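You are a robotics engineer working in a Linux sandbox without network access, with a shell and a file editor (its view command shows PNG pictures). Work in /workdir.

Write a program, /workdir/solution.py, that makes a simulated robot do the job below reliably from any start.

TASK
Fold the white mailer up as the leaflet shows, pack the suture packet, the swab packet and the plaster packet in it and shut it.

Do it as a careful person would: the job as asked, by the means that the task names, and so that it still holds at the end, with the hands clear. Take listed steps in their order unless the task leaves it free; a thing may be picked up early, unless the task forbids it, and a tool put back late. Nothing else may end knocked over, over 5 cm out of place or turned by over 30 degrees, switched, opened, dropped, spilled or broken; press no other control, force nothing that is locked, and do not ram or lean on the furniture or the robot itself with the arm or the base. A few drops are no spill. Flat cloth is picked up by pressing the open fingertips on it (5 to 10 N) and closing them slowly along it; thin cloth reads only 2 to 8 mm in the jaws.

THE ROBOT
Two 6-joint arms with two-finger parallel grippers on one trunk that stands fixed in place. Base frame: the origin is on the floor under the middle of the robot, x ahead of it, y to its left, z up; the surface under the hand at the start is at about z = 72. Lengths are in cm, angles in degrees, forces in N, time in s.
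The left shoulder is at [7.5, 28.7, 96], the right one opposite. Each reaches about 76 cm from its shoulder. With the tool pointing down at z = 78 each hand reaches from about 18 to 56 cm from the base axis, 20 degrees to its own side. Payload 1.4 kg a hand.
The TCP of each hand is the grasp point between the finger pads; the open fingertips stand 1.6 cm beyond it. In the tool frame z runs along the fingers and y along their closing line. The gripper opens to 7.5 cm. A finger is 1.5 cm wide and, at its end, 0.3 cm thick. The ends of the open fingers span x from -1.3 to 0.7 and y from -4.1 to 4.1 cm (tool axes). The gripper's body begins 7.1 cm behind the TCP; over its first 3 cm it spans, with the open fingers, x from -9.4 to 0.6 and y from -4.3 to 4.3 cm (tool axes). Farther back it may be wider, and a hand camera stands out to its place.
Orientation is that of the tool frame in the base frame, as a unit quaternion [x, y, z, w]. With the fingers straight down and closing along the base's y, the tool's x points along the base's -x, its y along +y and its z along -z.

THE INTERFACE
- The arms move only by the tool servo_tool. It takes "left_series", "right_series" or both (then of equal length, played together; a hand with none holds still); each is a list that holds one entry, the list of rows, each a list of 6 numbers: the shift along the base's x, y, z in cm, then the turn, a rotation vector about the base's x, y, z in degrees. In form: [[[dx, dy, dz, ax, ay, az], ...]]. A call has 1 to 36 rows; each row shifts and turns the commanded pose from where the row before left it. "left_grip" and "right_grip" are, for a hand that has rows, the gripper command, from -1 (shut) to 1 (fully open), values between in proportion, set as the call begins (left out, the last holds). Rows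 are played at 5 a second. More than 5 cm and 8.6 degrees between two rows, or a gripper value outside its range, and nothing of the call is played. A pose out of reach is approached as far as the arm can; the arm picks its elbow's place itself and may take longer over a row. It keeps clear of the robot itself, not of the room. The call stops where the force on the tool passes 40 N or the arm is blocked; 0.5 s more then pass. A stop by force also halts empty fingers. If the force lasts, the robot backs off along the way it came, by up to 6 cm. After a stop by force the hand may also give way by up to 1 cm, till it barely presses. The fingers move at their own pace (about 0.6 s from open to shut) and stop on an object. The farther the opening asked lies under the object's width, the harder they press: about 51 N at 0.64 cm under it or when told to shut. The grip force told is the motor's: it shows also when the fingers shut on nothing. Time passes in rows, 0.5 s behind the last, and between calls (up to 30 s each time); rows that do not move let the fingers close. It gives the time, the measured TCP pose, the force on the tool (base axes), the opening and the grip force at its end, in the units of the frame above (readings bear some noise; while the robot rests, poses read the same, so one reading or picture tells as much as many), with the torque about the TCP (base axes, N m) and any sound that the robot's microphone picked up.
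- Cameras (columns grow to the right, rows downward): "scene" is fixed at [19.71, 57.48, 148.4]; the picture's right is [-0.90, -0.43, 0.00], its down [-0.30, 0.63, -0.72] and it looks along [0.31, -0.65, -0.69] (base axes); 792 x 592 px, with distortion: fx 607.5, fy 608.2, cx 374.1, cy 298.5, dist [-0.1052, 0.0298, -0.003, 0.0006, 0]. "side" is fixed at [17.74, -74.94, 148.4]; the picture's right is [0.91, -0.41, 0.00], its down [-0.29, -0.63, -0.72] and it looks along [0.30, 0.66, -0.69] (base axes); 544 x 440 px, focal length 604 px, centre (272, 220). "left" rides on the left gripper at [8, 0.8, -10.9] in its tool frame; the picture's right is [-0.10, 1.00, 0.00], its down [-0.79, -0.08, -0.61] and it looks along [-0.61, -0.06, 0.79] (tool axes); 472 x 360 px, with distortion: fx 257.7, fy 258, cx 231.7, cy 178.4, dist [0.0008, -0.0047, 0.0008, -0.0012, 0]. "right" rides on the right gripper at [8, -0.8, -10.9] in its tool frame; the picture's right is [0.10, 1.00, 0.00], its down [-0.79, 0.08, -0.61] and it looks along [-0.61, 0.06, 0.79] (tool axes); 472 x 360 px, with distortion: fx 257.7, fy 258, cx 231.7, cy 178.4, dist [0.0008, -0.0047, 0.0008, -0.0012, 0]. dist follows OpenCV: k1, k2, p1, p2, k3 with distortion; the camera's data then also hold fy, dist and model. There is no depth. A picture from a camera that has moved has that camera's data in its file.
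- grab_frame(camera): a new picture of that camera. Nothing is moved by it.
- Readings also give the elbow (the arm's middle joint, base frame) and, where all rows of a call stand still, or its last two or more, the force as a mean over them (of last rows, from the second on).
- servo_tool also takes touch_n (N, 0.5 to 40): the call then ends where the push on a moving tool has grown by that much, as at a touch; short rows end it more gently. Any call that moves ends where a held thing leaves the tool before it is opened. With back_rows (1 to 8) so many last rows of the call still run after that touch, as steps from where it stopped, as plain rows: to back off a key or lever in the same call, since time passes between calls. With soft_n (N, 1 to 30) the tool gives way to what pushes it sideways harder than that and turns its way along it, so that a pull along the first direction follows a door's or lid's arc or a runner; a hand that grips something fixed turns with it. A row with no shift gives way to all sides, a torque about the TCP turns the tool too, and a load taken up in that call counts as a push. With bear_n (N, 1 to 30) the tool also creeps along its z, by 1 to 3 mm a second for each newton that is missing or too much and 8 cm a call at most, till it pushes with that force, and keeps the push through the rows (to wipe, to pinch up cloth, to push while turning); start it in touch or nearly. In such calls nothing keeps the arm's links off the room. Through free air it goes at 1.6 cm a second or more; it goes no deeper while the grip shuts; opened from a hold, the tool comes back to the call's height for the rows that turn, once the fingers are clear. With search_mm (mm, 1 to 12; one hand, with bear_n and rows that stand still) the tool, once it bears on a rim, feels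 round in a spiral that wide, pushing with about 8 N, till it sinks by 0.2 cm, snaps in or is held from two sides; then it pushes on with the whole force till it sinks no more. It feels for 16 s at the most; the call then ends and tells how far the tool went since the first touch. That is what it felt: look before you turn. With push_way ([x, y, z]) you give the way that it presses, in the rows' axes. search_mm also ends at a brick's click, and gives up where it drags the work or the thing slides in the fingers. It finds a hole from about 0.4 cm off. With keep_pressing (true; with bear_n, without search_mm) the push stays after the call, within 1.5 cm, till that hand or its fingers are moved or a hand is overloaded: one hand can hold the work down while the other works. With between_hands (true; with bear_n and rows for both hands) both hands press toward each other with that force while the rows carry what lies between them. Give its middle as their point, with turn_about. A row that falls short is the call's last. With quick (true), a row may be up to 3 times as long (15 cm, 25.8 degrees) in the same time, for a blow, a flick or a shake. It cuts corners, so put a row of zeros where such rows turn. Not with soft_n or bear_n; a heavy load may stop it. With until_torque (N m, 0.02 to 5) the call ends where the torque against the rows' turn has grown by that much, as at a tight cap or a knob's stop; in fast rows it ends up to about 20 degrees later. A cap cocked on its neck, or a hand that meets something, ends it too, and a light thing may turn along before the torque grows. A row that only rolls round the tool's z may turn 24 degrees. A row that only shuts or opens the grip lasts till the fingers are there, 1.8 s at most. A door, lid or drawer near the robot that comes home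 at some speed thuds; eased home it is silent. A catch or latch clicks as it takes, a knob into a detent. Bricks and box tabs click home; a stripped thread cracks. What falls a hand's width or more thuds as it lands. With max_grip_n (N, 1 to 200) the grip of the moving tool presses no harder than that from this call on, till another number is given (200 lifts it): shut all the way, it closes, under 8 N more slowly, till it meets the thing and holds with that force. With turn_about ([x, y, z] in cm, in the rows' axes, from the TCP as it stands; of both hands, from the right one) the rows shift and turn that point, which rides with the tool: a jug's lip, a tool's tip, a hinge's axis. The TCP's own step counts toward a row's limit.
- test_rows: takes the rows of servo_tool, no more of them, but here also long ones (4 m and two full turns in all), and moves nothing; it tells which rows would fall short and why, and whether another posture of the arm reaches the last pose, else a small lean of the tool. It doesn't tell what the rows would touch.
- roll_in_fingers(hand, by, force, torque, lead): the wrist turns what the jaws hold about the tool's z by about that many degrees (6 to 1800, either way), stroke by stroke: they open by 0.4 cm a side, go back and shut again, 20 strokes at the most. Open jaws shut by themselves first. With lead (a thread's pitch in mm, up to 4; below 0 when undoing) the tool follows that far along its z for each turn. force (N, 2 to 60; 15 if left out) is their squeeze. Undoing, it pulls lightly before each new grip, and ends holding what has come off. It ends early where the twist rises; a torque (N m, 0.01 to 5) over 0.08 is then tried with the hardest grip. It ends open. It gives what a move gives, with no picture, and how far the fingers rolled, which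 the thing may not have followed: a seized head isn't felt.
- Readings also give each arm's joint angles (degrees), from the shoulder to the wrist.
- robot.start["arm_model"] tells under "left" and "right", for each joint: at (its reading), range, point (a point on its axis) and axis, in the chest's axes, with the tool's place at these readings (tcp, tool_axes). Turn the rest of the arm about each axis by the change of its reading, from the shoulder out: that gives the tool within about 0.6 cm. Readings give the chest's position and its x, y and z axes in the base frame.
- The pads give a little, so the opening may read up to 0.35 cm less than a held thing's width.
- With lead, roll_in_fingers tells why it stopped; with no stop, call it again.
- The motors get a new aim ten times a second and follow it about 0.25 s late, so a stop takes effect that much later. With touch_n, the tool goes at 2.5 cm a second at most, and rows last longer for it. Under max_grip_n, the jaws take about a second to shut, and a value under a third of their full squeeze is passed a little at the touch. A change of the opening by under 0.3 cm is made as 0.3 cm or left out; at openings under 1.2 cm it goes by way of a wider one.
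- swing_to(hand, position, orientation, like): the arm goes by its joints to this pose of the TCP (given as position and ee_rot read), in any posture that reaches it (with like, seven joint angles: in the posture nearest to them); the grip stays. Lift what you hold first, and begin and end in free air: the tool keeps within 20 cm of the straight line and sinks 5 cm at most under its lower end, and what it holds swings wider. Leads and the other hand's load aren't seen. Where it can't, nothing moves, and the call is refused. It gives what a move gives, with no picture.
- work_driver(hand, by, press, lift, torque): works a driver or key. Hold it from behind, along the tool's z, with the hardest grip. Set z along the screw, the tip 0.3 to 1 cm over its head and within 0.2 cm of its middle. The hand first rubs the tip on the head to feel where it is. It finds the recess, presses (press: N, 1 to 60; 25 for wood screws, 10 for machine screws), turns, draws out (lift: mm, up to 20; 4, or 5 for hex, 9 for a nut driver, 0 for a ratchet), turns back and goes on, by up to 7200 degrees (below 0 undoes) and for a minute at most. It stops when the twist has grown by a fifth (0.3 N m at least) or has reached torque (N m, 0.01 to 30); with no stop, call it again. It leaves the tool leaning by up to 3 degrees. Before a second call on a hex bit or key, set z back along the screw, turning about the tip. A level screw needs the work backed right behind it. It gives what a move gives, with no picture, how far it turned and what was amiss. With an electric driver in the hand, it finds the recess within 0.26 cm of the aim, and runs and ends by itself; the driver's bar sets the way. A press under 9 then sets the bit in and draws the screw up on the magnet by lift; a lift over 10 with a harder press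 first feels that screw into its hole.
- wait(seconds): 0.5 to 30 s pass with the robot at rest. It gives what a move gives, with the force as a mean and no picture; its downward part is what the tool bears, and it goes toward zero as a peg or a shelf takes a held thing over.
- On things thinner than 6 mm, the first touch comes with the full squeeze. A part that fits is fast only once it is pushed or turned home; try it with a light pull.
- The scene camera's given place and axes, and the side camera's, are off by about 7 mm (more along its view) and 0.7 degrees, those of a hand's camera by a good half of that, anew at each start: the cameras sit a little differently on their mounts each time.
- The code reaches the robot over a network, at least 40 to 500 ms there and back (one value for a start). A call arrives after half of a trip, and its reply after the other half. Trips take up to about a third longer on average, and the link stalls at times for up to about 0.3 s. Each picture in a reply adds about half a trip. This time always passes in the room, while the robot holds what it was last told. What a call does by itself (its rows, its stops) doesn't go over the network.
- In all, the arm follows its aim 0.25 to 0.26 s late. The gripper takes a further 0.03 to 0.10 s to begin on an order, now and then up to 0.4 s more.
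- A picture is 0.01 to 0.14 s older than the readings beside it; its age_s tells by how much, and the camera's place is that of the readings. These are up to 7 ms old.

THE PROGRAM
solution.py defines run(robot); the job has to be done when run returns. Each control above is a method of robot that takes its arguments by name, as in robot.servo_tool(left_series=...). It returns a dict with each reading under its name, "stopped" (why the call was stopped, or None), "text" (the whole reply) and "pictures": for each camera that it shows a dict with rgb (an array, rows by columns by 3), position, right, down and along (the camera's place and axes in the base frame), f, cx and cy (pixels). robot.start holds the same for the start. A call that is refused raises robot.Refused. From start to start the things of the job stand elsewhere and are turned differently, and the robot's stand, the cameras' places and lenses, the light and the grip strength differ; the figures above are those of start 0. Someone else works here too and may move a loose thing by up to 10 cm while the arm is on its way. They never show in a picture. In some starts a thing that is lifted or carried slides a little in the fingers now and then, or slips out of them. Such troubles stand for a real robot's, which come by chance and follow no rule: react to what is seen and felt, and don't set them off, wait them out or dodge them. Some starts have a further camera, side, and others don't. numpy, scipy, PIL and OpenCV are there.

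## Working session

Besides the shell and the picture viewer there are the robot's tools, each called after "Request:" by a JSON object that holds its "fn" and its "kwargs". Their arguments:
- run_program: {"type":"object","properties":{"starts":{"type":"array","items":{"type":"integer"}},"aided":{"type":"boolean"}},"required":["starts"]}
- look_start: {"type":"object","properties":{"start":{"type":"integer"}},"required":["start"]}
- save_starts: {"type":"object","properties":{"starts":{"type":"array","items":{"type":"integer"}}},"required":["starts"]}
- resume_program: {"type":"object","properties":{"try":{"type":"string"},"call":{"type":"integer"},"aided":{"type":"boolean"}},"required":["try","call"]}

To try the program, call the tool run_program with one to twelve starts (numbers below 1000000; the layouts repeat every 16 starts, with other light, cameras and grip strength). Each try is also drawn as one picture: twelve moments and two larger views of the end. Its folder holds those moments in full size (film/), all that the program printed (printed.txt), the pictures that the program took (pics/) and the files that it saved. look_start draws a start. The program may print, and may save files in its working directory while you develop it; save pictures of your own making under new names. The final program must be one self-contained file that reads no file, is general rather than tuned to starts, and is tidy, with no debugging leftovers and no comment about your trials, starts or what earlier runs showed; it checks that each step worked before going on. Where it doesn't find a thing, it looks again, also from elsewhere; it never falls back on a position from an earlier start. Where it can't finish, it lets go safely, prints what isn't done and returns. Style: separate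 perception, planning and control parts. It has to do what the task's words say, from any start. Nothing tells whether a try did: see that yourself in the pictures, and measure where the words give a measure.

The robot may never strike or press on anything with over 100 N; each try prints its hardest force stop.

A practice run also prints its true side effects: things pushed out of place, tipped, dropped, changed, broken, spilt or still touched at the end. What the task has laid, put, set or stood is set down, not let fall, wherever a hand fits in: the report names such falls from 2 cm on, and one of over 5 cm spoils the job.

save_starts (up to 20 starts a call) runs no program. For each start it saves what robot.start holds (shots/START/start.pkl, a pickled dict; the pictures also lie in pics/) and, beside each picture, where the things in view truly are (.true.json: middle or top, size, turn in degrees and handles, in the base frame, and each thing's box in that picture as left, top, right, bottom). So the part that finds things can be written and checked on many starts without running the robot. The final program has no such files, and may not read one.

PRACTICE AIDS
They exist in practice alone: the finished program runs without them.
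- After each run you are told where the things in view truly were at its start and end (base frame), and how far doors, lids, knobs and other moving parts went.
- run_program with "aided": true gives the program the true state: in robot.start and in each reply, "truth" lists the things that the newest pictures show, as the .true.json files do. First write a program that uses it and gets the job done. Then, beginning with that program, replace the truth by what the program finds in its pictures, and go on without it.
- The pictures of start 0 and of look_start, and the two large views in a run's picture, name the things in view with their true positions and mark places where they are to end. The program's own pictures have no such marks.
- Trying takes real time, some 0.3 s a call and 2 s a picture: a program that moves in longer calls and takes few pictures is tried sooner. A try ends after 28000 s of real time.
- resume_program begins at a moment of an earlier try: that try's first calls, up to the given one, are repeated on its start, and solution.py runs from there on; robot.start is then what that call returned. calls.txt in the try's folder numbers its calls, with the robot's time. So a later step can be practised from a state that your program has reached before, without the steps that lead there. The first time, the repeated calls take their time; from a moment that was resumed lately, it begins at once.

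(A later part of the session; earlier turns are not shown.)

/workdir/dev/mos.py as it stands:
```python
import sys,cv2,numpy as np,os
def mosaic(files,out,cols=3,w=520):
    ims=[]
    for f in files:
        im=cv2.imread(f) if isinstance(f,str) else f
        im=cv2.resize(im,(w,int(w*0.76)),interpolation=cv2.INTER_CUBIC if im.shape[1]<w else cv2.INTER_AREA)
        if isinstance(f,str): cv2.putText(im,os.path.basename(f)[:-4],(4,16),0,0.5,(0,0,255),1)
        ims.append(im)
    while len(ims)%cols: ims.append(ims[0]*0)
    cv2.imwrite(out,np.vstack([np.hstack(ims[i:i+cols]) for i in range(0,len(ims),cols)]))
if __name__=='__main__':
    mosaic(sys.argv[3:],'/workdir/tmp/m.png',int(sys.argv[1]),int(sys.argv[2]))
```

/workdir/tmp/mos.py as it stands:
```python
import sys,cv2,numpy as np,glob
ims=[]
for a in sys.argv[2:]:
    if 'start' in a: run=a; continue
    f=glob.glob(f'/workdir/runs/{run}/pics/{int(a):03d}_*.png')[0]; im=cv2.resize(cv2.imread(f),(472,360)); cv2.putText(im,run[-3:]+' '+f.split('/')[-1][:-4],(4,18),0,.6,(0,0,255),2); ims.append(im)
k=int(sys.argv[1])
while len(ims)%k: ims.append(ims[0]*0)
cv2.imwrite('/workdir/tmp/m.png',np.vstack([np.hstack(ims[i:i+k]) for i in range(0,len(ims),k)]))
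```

View /workdir/tmp/m.png

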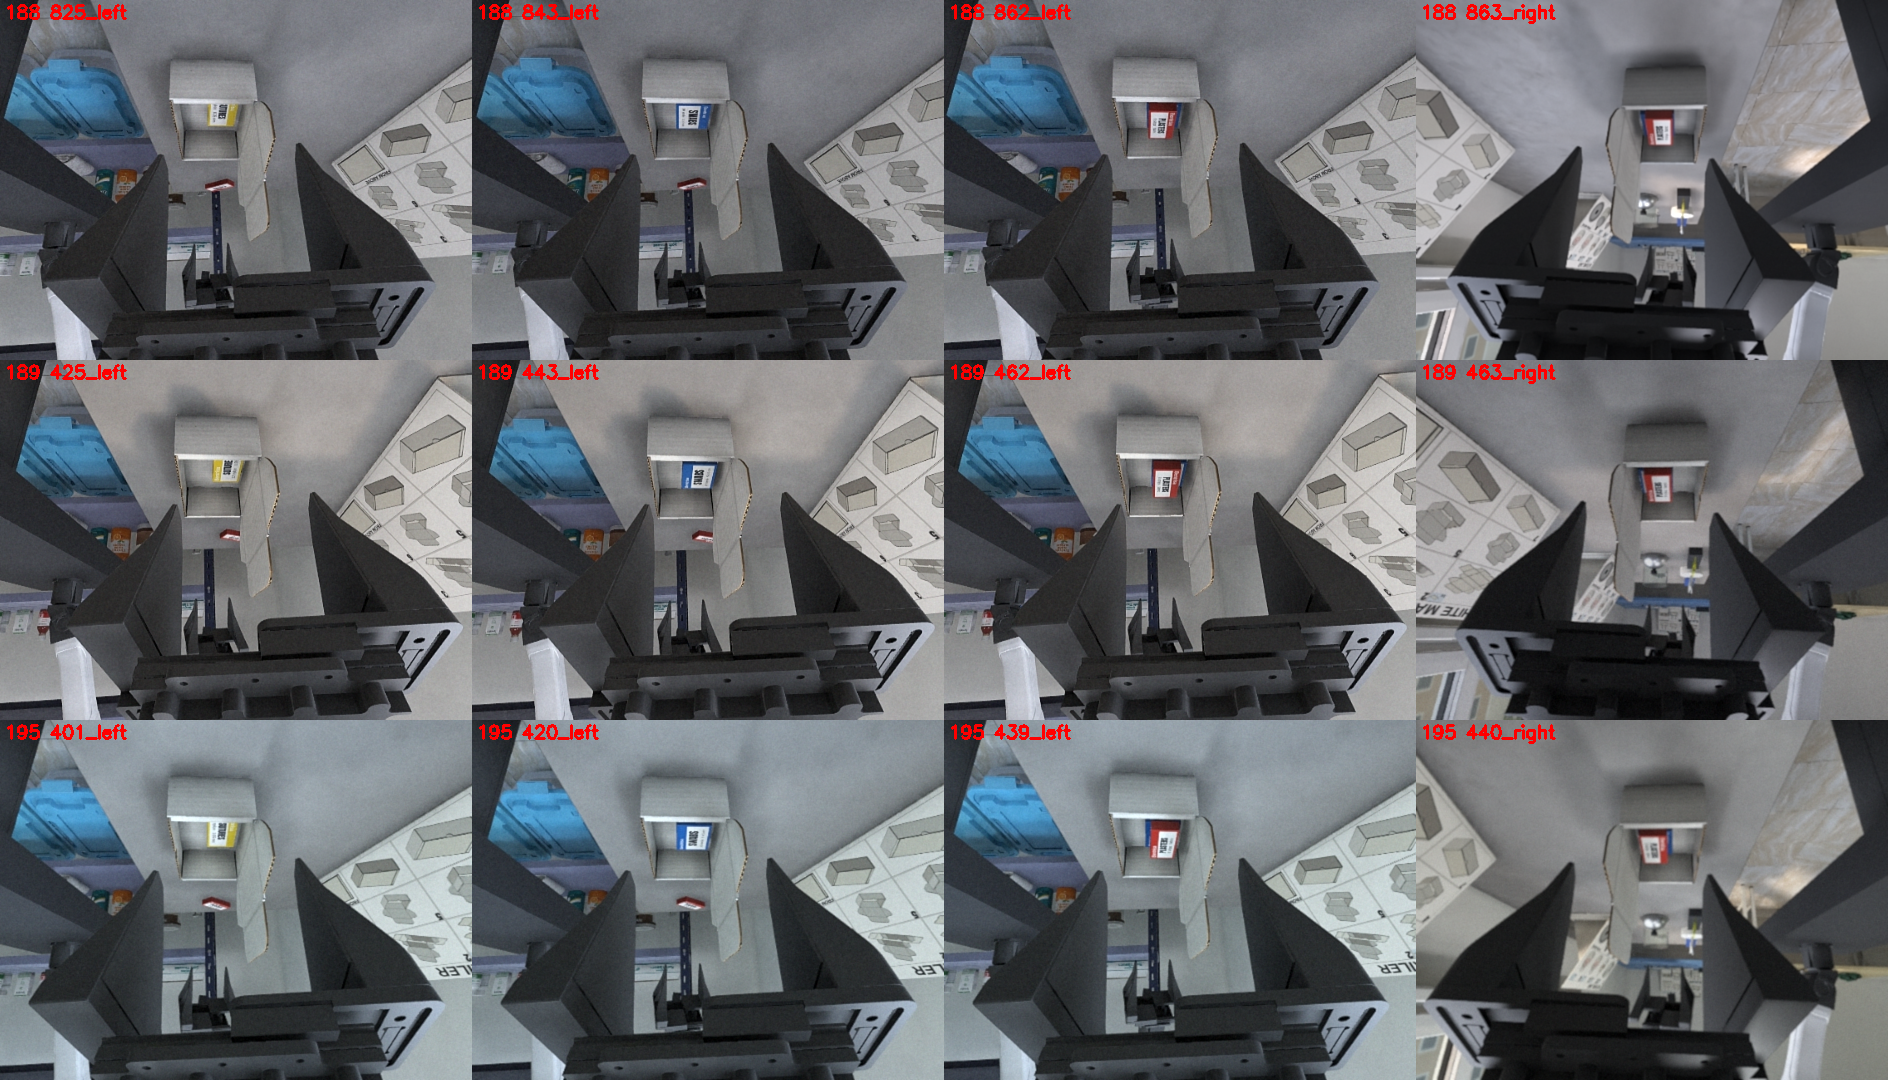

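```bash
cd /workdir && grep -n -B14 -A6 "is not in the fingers" solution.py | head -70; head -5 runs/080_start190/calls.txt | cut -c1-260; for s in 188 189 190 191 192 193 194 195 196 197 198 199; do echo $s $(wc -l < runs/080_start$s/calls.txt) $(tail -1 runs/080_start$s/calls.txt | cut -c1-60); done; ls runs/080_start190/pics | grep png | tail -34 | tr '\n' ' '; echo; ls runs/080_start198/pics | grep png | head -34 | tr '\n' ' '; echo;  ls runs/080_start188/pics | grep png | tr '\n' ' '
```

```text
1793-    def slide(self, way, arrived):
1794-        """Takes the standing front wall between the fingers and slides the mailer along by it."""
1795-        crew, first, last = self.crew, way[0], way[-1]
1796-        crew.swing(raised(first, 8), openings={first.side: 5})
1797-        crew.approach(replace(backed(first, 4), pace=2), first)
1798-        if not 0.1 < crew.grip(first.side, 0, 25) < 1:
1799-            raise Trouble("the front wall is not between the fingers")
1800-        self.mailer = arrived
1801-        crew.follow(*(raised(goal, 0.2) for goal in way), last)
1802-        crew.grip(first.side, 5, rest=2)
1803-        crew.follow(backed(last, 4), replace(raised(last, 8), pace=FAST))
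1804-
1805-    def check_hold(self, side, packet):
1806-        if abs(self.crew.hands[side].opening - packet.width) > 0.8:
1807:            raise Trouble(f"the {packet.name} is not in the fingers")
1808-
1809-    def take_packet(self, packet, grasp):
1810-        crew = self.crew
1811-        crew.approach(replace(backed(grasp, 3), pace=2))
1812-        crew.follow(grasp)
1813-        crew.grip(grasp.side, 0, 10)
1 3.2 s servo_tool
2 3.3 s grab_frame
3 4.2 s grab_frame
4 7.3 s servo_tool
5 7.4 s grab_frame
188 882 882 1950.0 s servo_tool
189 493 493 1231.9 s servo_tool
190 906 906 2066.1 s servo_tool
191 525 525 1348.8 s servo_tool
192 512 512 1310.1 s servo_tool
193 494 494 1217.0 s servo_tool
194 469 469 1182.3 s servo_tool
195 470 470 1273.9 s servo_tool
196 538 538 1317.2 s servo_tool
197 471 471 1088.1 s servo_tool
198 522 522 1336.2 s servo_tool
199 486 486 1225.5 s servo_tool
750_right.png 759_left.png 760_right.png 774_left.png 775_right.png 808_left.png 809_right.png 811_left.png 821_left.png 822_right.png 824_left.png 827_left.png 828_right.png 830_left.png 832_left.png 844_left.png 847_left.png 848_right.png 850_left.png 862_left.png 865_left.png 866_right.png 870_right.png 883_right.png 886_left.png 887_right.png 904_left.png 905_right.png 923_left.png 924_right.png 945_left.png 946_right.png 970_left.png 971_right.png 
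000_left.png 000_right.png 000_scene.png 000_side.png 002_scene.png 003_side.png 006_left.png 008_left.png 011_left.png 013_left.png 016_left.png 019_left.png 021_left.png 024_left.png 026_right.png 029_right.png 032_right.png 034_right.png 037_right.png 040_right.png 042_right.png 045_right.png 046_scene.png 047_side.png 049_left.png 052_left.png 054_left.png 057_right.png 059_right.png 062_right.png 063_scene.png 064_side.png 067_left.png 068_right.png 
000_left.png 000_right.png 000_scene.png 000_side.png 002_scene.png 003_side.png 005_left.png 008_left.png 011_left.png 013_left.png 016_left.png 019_left.png 021_left.png 024_left.png 026_right.png 028_right.png 031_right.png 034_right.png 036_right.png 039_right.png 041_right.png 044_right.png 045_scene.png 046_side.png 048_left.png 051_left.png 053_left.png 055_right.png 058_right.png 060_right.png 061_scene.png 062_side.png 065_left.png 066_right.png 068_left.png 083_left.png 096_left.png 097_right.png 114_left.png 115_right.png 140_left.png 141_right.png 167_left.png 168_right.png 180_left.png 181_right.png 192_left.png 193_right.png 205_left.png 217_right.png 233_left.png 244_left.png 247_left.png 248_right.png 258_left.png 259_right.png 270_left.png 278_left.png 281_left.png 282_right.png 293_right.png 301_right.png 304_left.png 305_right.png 320_left.png 321_right.png 340_right.png 424_left.png 425_right.png 443_right.png 560_left.png 561_right.png 570_left.png 571_right.png 581_left.png 584_left.png 585_right.png 603_right.png 668_left.png 669_right.png 681_right.png 697_right.png 739_left.png 740_right.png 749_left.png 750_right.png 765_left.png 766_right.png 807_left.png 808_right.png 810_left.png 822_left.png 825_left.png 826_right.png 828_left.png 840_left.png 843_left.png 844_right.png 846_right.png 859_right.png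 862_left.png 863_right.png 880_left.png 881_right.png 899_left.png 900_right.png 921_left.png 922_right.png 946_left.png 947_right.png 
```

```bash
cd /workdir && sed -n 1809,1850p solution.py; echo; sed -n '745,800p' runs/080_start190/calls.txt | tr '\n' ';' | cut -c1-1500; echo; ls runs/080_start198/pics | grep png | sed -n 33,56p | tr '\n' ' '; python3 tmp/mos.py 4 080_start190 808 811 821 824 827 830 832 844
```

```text
    def take_packet(self, packet, grasp):
        crew = self.crew
        crew.approach(replace(backed(grasp, 3), pace=2))
        crew.follow(grasp)
        crew.grip(grasp.side, 0, 10)
        self.check_hold(grasp.side, packet)
        crew.follow(raised(grasp, 4))
        self.check_hold(grasp.side, packet)

    def set_down(self, packet, goal):
        crew = self.crew
        crew.approach(replace(raised(goal, 4), pace=2))
        self.check_hold(goal.side, packet)
        crew.follow(goal)
        crew.grip(goal.side, OPEN, 10, rest=2)
        crew.follow(raised(goal, 3), replace(backed(goal, 9), pace=2))

    def rake(self, side, packet):
        """Draws a packet that is too far off toward the hand's shoulder."""
        x, y, _ = [packet.x, packet.y, 0] - self.crew.hands[side].arm.points[0]
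        at, turn = Place(Mailer(packet.x, packet.y, np.degrees(np.arctan2(y, x))), side), posture(90, 0, 47)
        far = max(at.local(corner)[0] for corner in packet.corners())
        behind, near = at((min(far + 1.5, 69 - np.hypot(x, y)), 0, 0.8), turn), at((far - 10, 0, 0.8), turn)
        self.crew.swing(raised(near, 9), openings={side: 0})
        self.crew.approach(raised(behind, 3))
        self.crew.follow(behind, near, raised(near, 9))
        x, y, _ = at((-9, 0, 0), turn).point
        return replace(packet, x=x, y=y)

    def put_in(self, side, packet, pitch):
        """Lays the packet that a hand holds into the box, at its level."""
        crew, at, turn = self.crew, self.place(side), posture(90, max(pitch, -5), 17)
        above = at((-1, 0.5, 11), turn, 2, at=PADS)
        crew.swing(at((-3, 27, 11), turn, at=PADS))
        self.check_hold(side, packet)
        crew.approach(above)
        self.check_hold(side, packet)
        crew.follow(at((1.5 - 0.2 * packet.level, 0.5, 1.9 + packet.level), turn, at=PADS))
        crew.grip(side, packet.width + 0.8, 10, rest=2)
        crew.follow(replace(above, pace=STEADY))

    def look_inside(self, side):

745 1708.6 s servo_tool;746 1708.7 s grab_frame;747 1708.9 s grab_frame;748 1713.2 s servo_tool;749 1713.3 s grab_frame;750 1714.9 s servo_tool;751 1716.3 s servo_tool;752 1722.3 s servo_tool;753 1723.4 s servo_tool;754 1725.0 s servo_tool;755 1726.8 s servo_tool;756 1730.2 s servo_tool;757 1731.5 s servo_tool;758 1731.6 s grab_frame;759 1731.8 s grab_frame;760 1735.8 s servo_tool;761 1735.9 s grab_frame;762 1738.0 s servo_tool;763 1740.4 s servo_tool;764 1740.5 s grab_frame;765 1740.7 s grab_frame;766 1744.6 s servo_tool;767 1744.7 s grab_frame;768 1747.1 s servo_tool;769 1747.2 s grab_frame;770 1748.8 s servo_tool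;771 1750.2 s servo_tool;772 1753.6 s servo_tool;773 1755.5 s servo_tool;774 1756.9 s servo_tool;775 1760.3 s servo_tool;776 1763.9 s servo_tool;777 1766.8 s servo_tool;778 1768.0 s servo_tool;779 1770.8 s servo_tool;780 1771.8 s servo_tool;781 1772.0 s grab_frame;782 1774.0 s servo_tool;783 1776.5 s servo_tool;784 1776.6 s grab_frame;785 1776.8 s grab_frame;786 1782.0 s servo_tool;787 1782.2 s grab_frame;788 1783.7 s servo_tool;789 1785.1 s servo_tool;790 1788.2 s servo_tool;791 1790.0 s servo_tool;792 1791.4 s servo_tool;793 1796.4 s servo_tool;794 1800.0 s servo_tool;795 1802.5 s servo_tool;796 1803.9 s servo_tool;797 1806.3 s servo_tool;798 1807.4 s servo_tool;799 1807.5 s grab_frame;800 1809.6 s servo_tool;

067_left.png 068_right.png 071_left.png 082_left.png 083_right.png 086_left.png 088_left.png 102_left.png 115_left.png 116_right.png 132_left.png 133_right.png 146_left.png 147_right.png 172_left.png 173_right.png 198_left.png 199_right.png 210_left.png 211_right.png 224_left.png 236_right.png 251_left.png 262_left.png 
```

View /workdir/tmp/m.png

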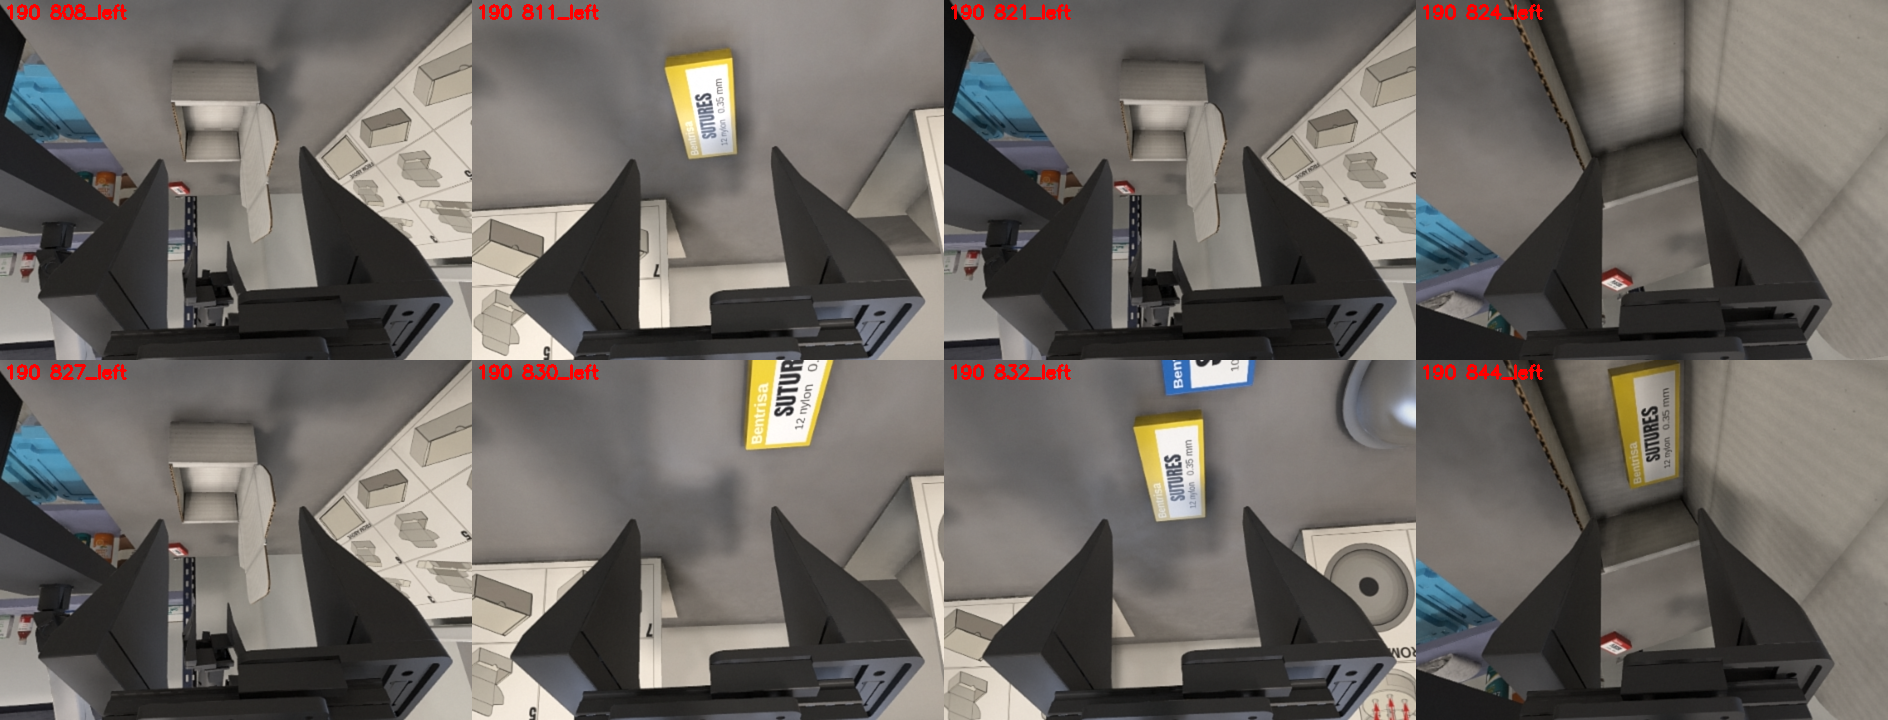

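```bash
cd /workdir && ls runs/080_start190/pics | grep png | sed -n 50,110p | tr '\n' ' '; echo; L=$(ls runs/080_start190/pics | grep left.png | cut -d_ -f1 | awk '$1>330 && $1<790' | tr '\n' ' '); echo $L; python3 tmp/mos.py 4 080_start198 071 086 088 102 080_start188 425 561 669 766 080_start190 $L
```

```text
207_right.png 218_left.png 219_right.png 231_left.png 243_right.png 255_right.png 270_left.png 274_left.png 275_right.png 290_left.png 300_left.png 303_left.png 304_right.png 314_left.png 315_right.png 326_left.png 334_left.png 337_left.png 338_right.png 349_right.png 356_right.png 360_left.png 361_right.png 375_left.png 376_right.png 395_right.png 472_left.png 473_right.png 491_right.png 493_right.png 566_left.png 567_right.png 576_left.png 577_right.png 595_right.png 597_right.png 671_left.png 672_right.png 689_right.png 749_left.png 750_right.png 759_left.png 760_right.png 774_left.png 775_right.png 808_left.png 809_right.png 811_left.png 821_left.png 822_right.png 824_left.png 827_left.png 828_right.png 830_left.png 832_left.png 844_left.png 847_left.png 848_right.png 850_left.png 862_left.png 865_left.png 
334 337 360 375 472 566 576 671 749 759 774
```

View /workdir/tmp/m.png

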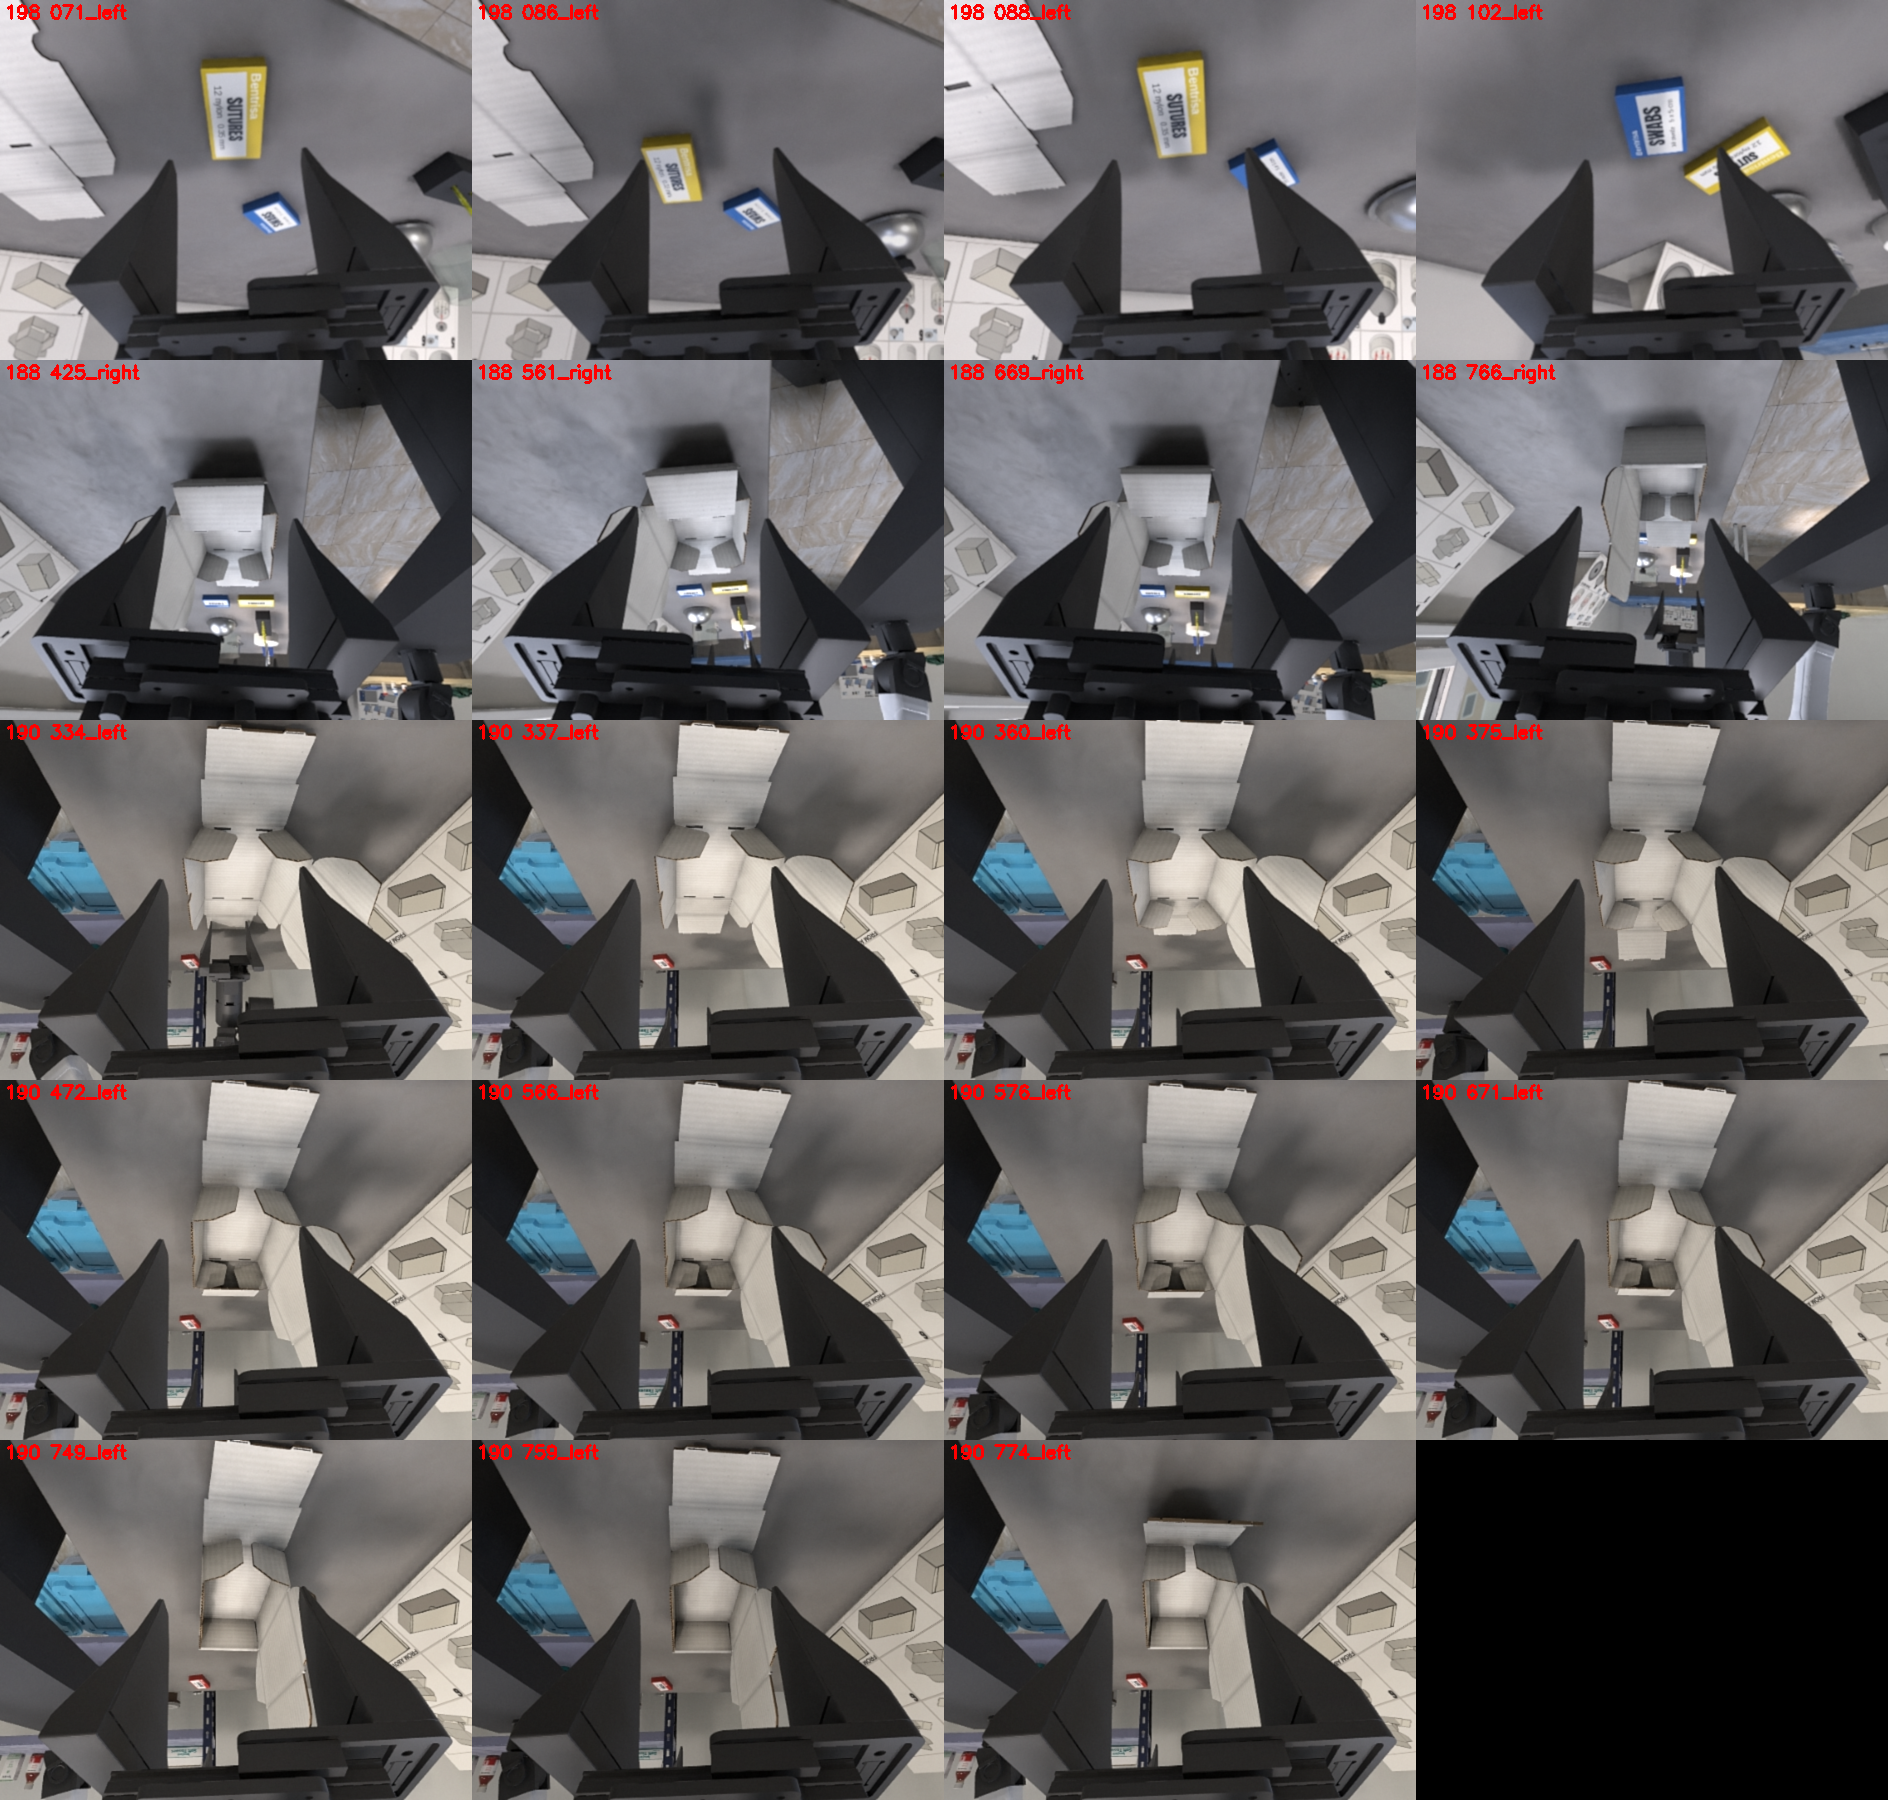

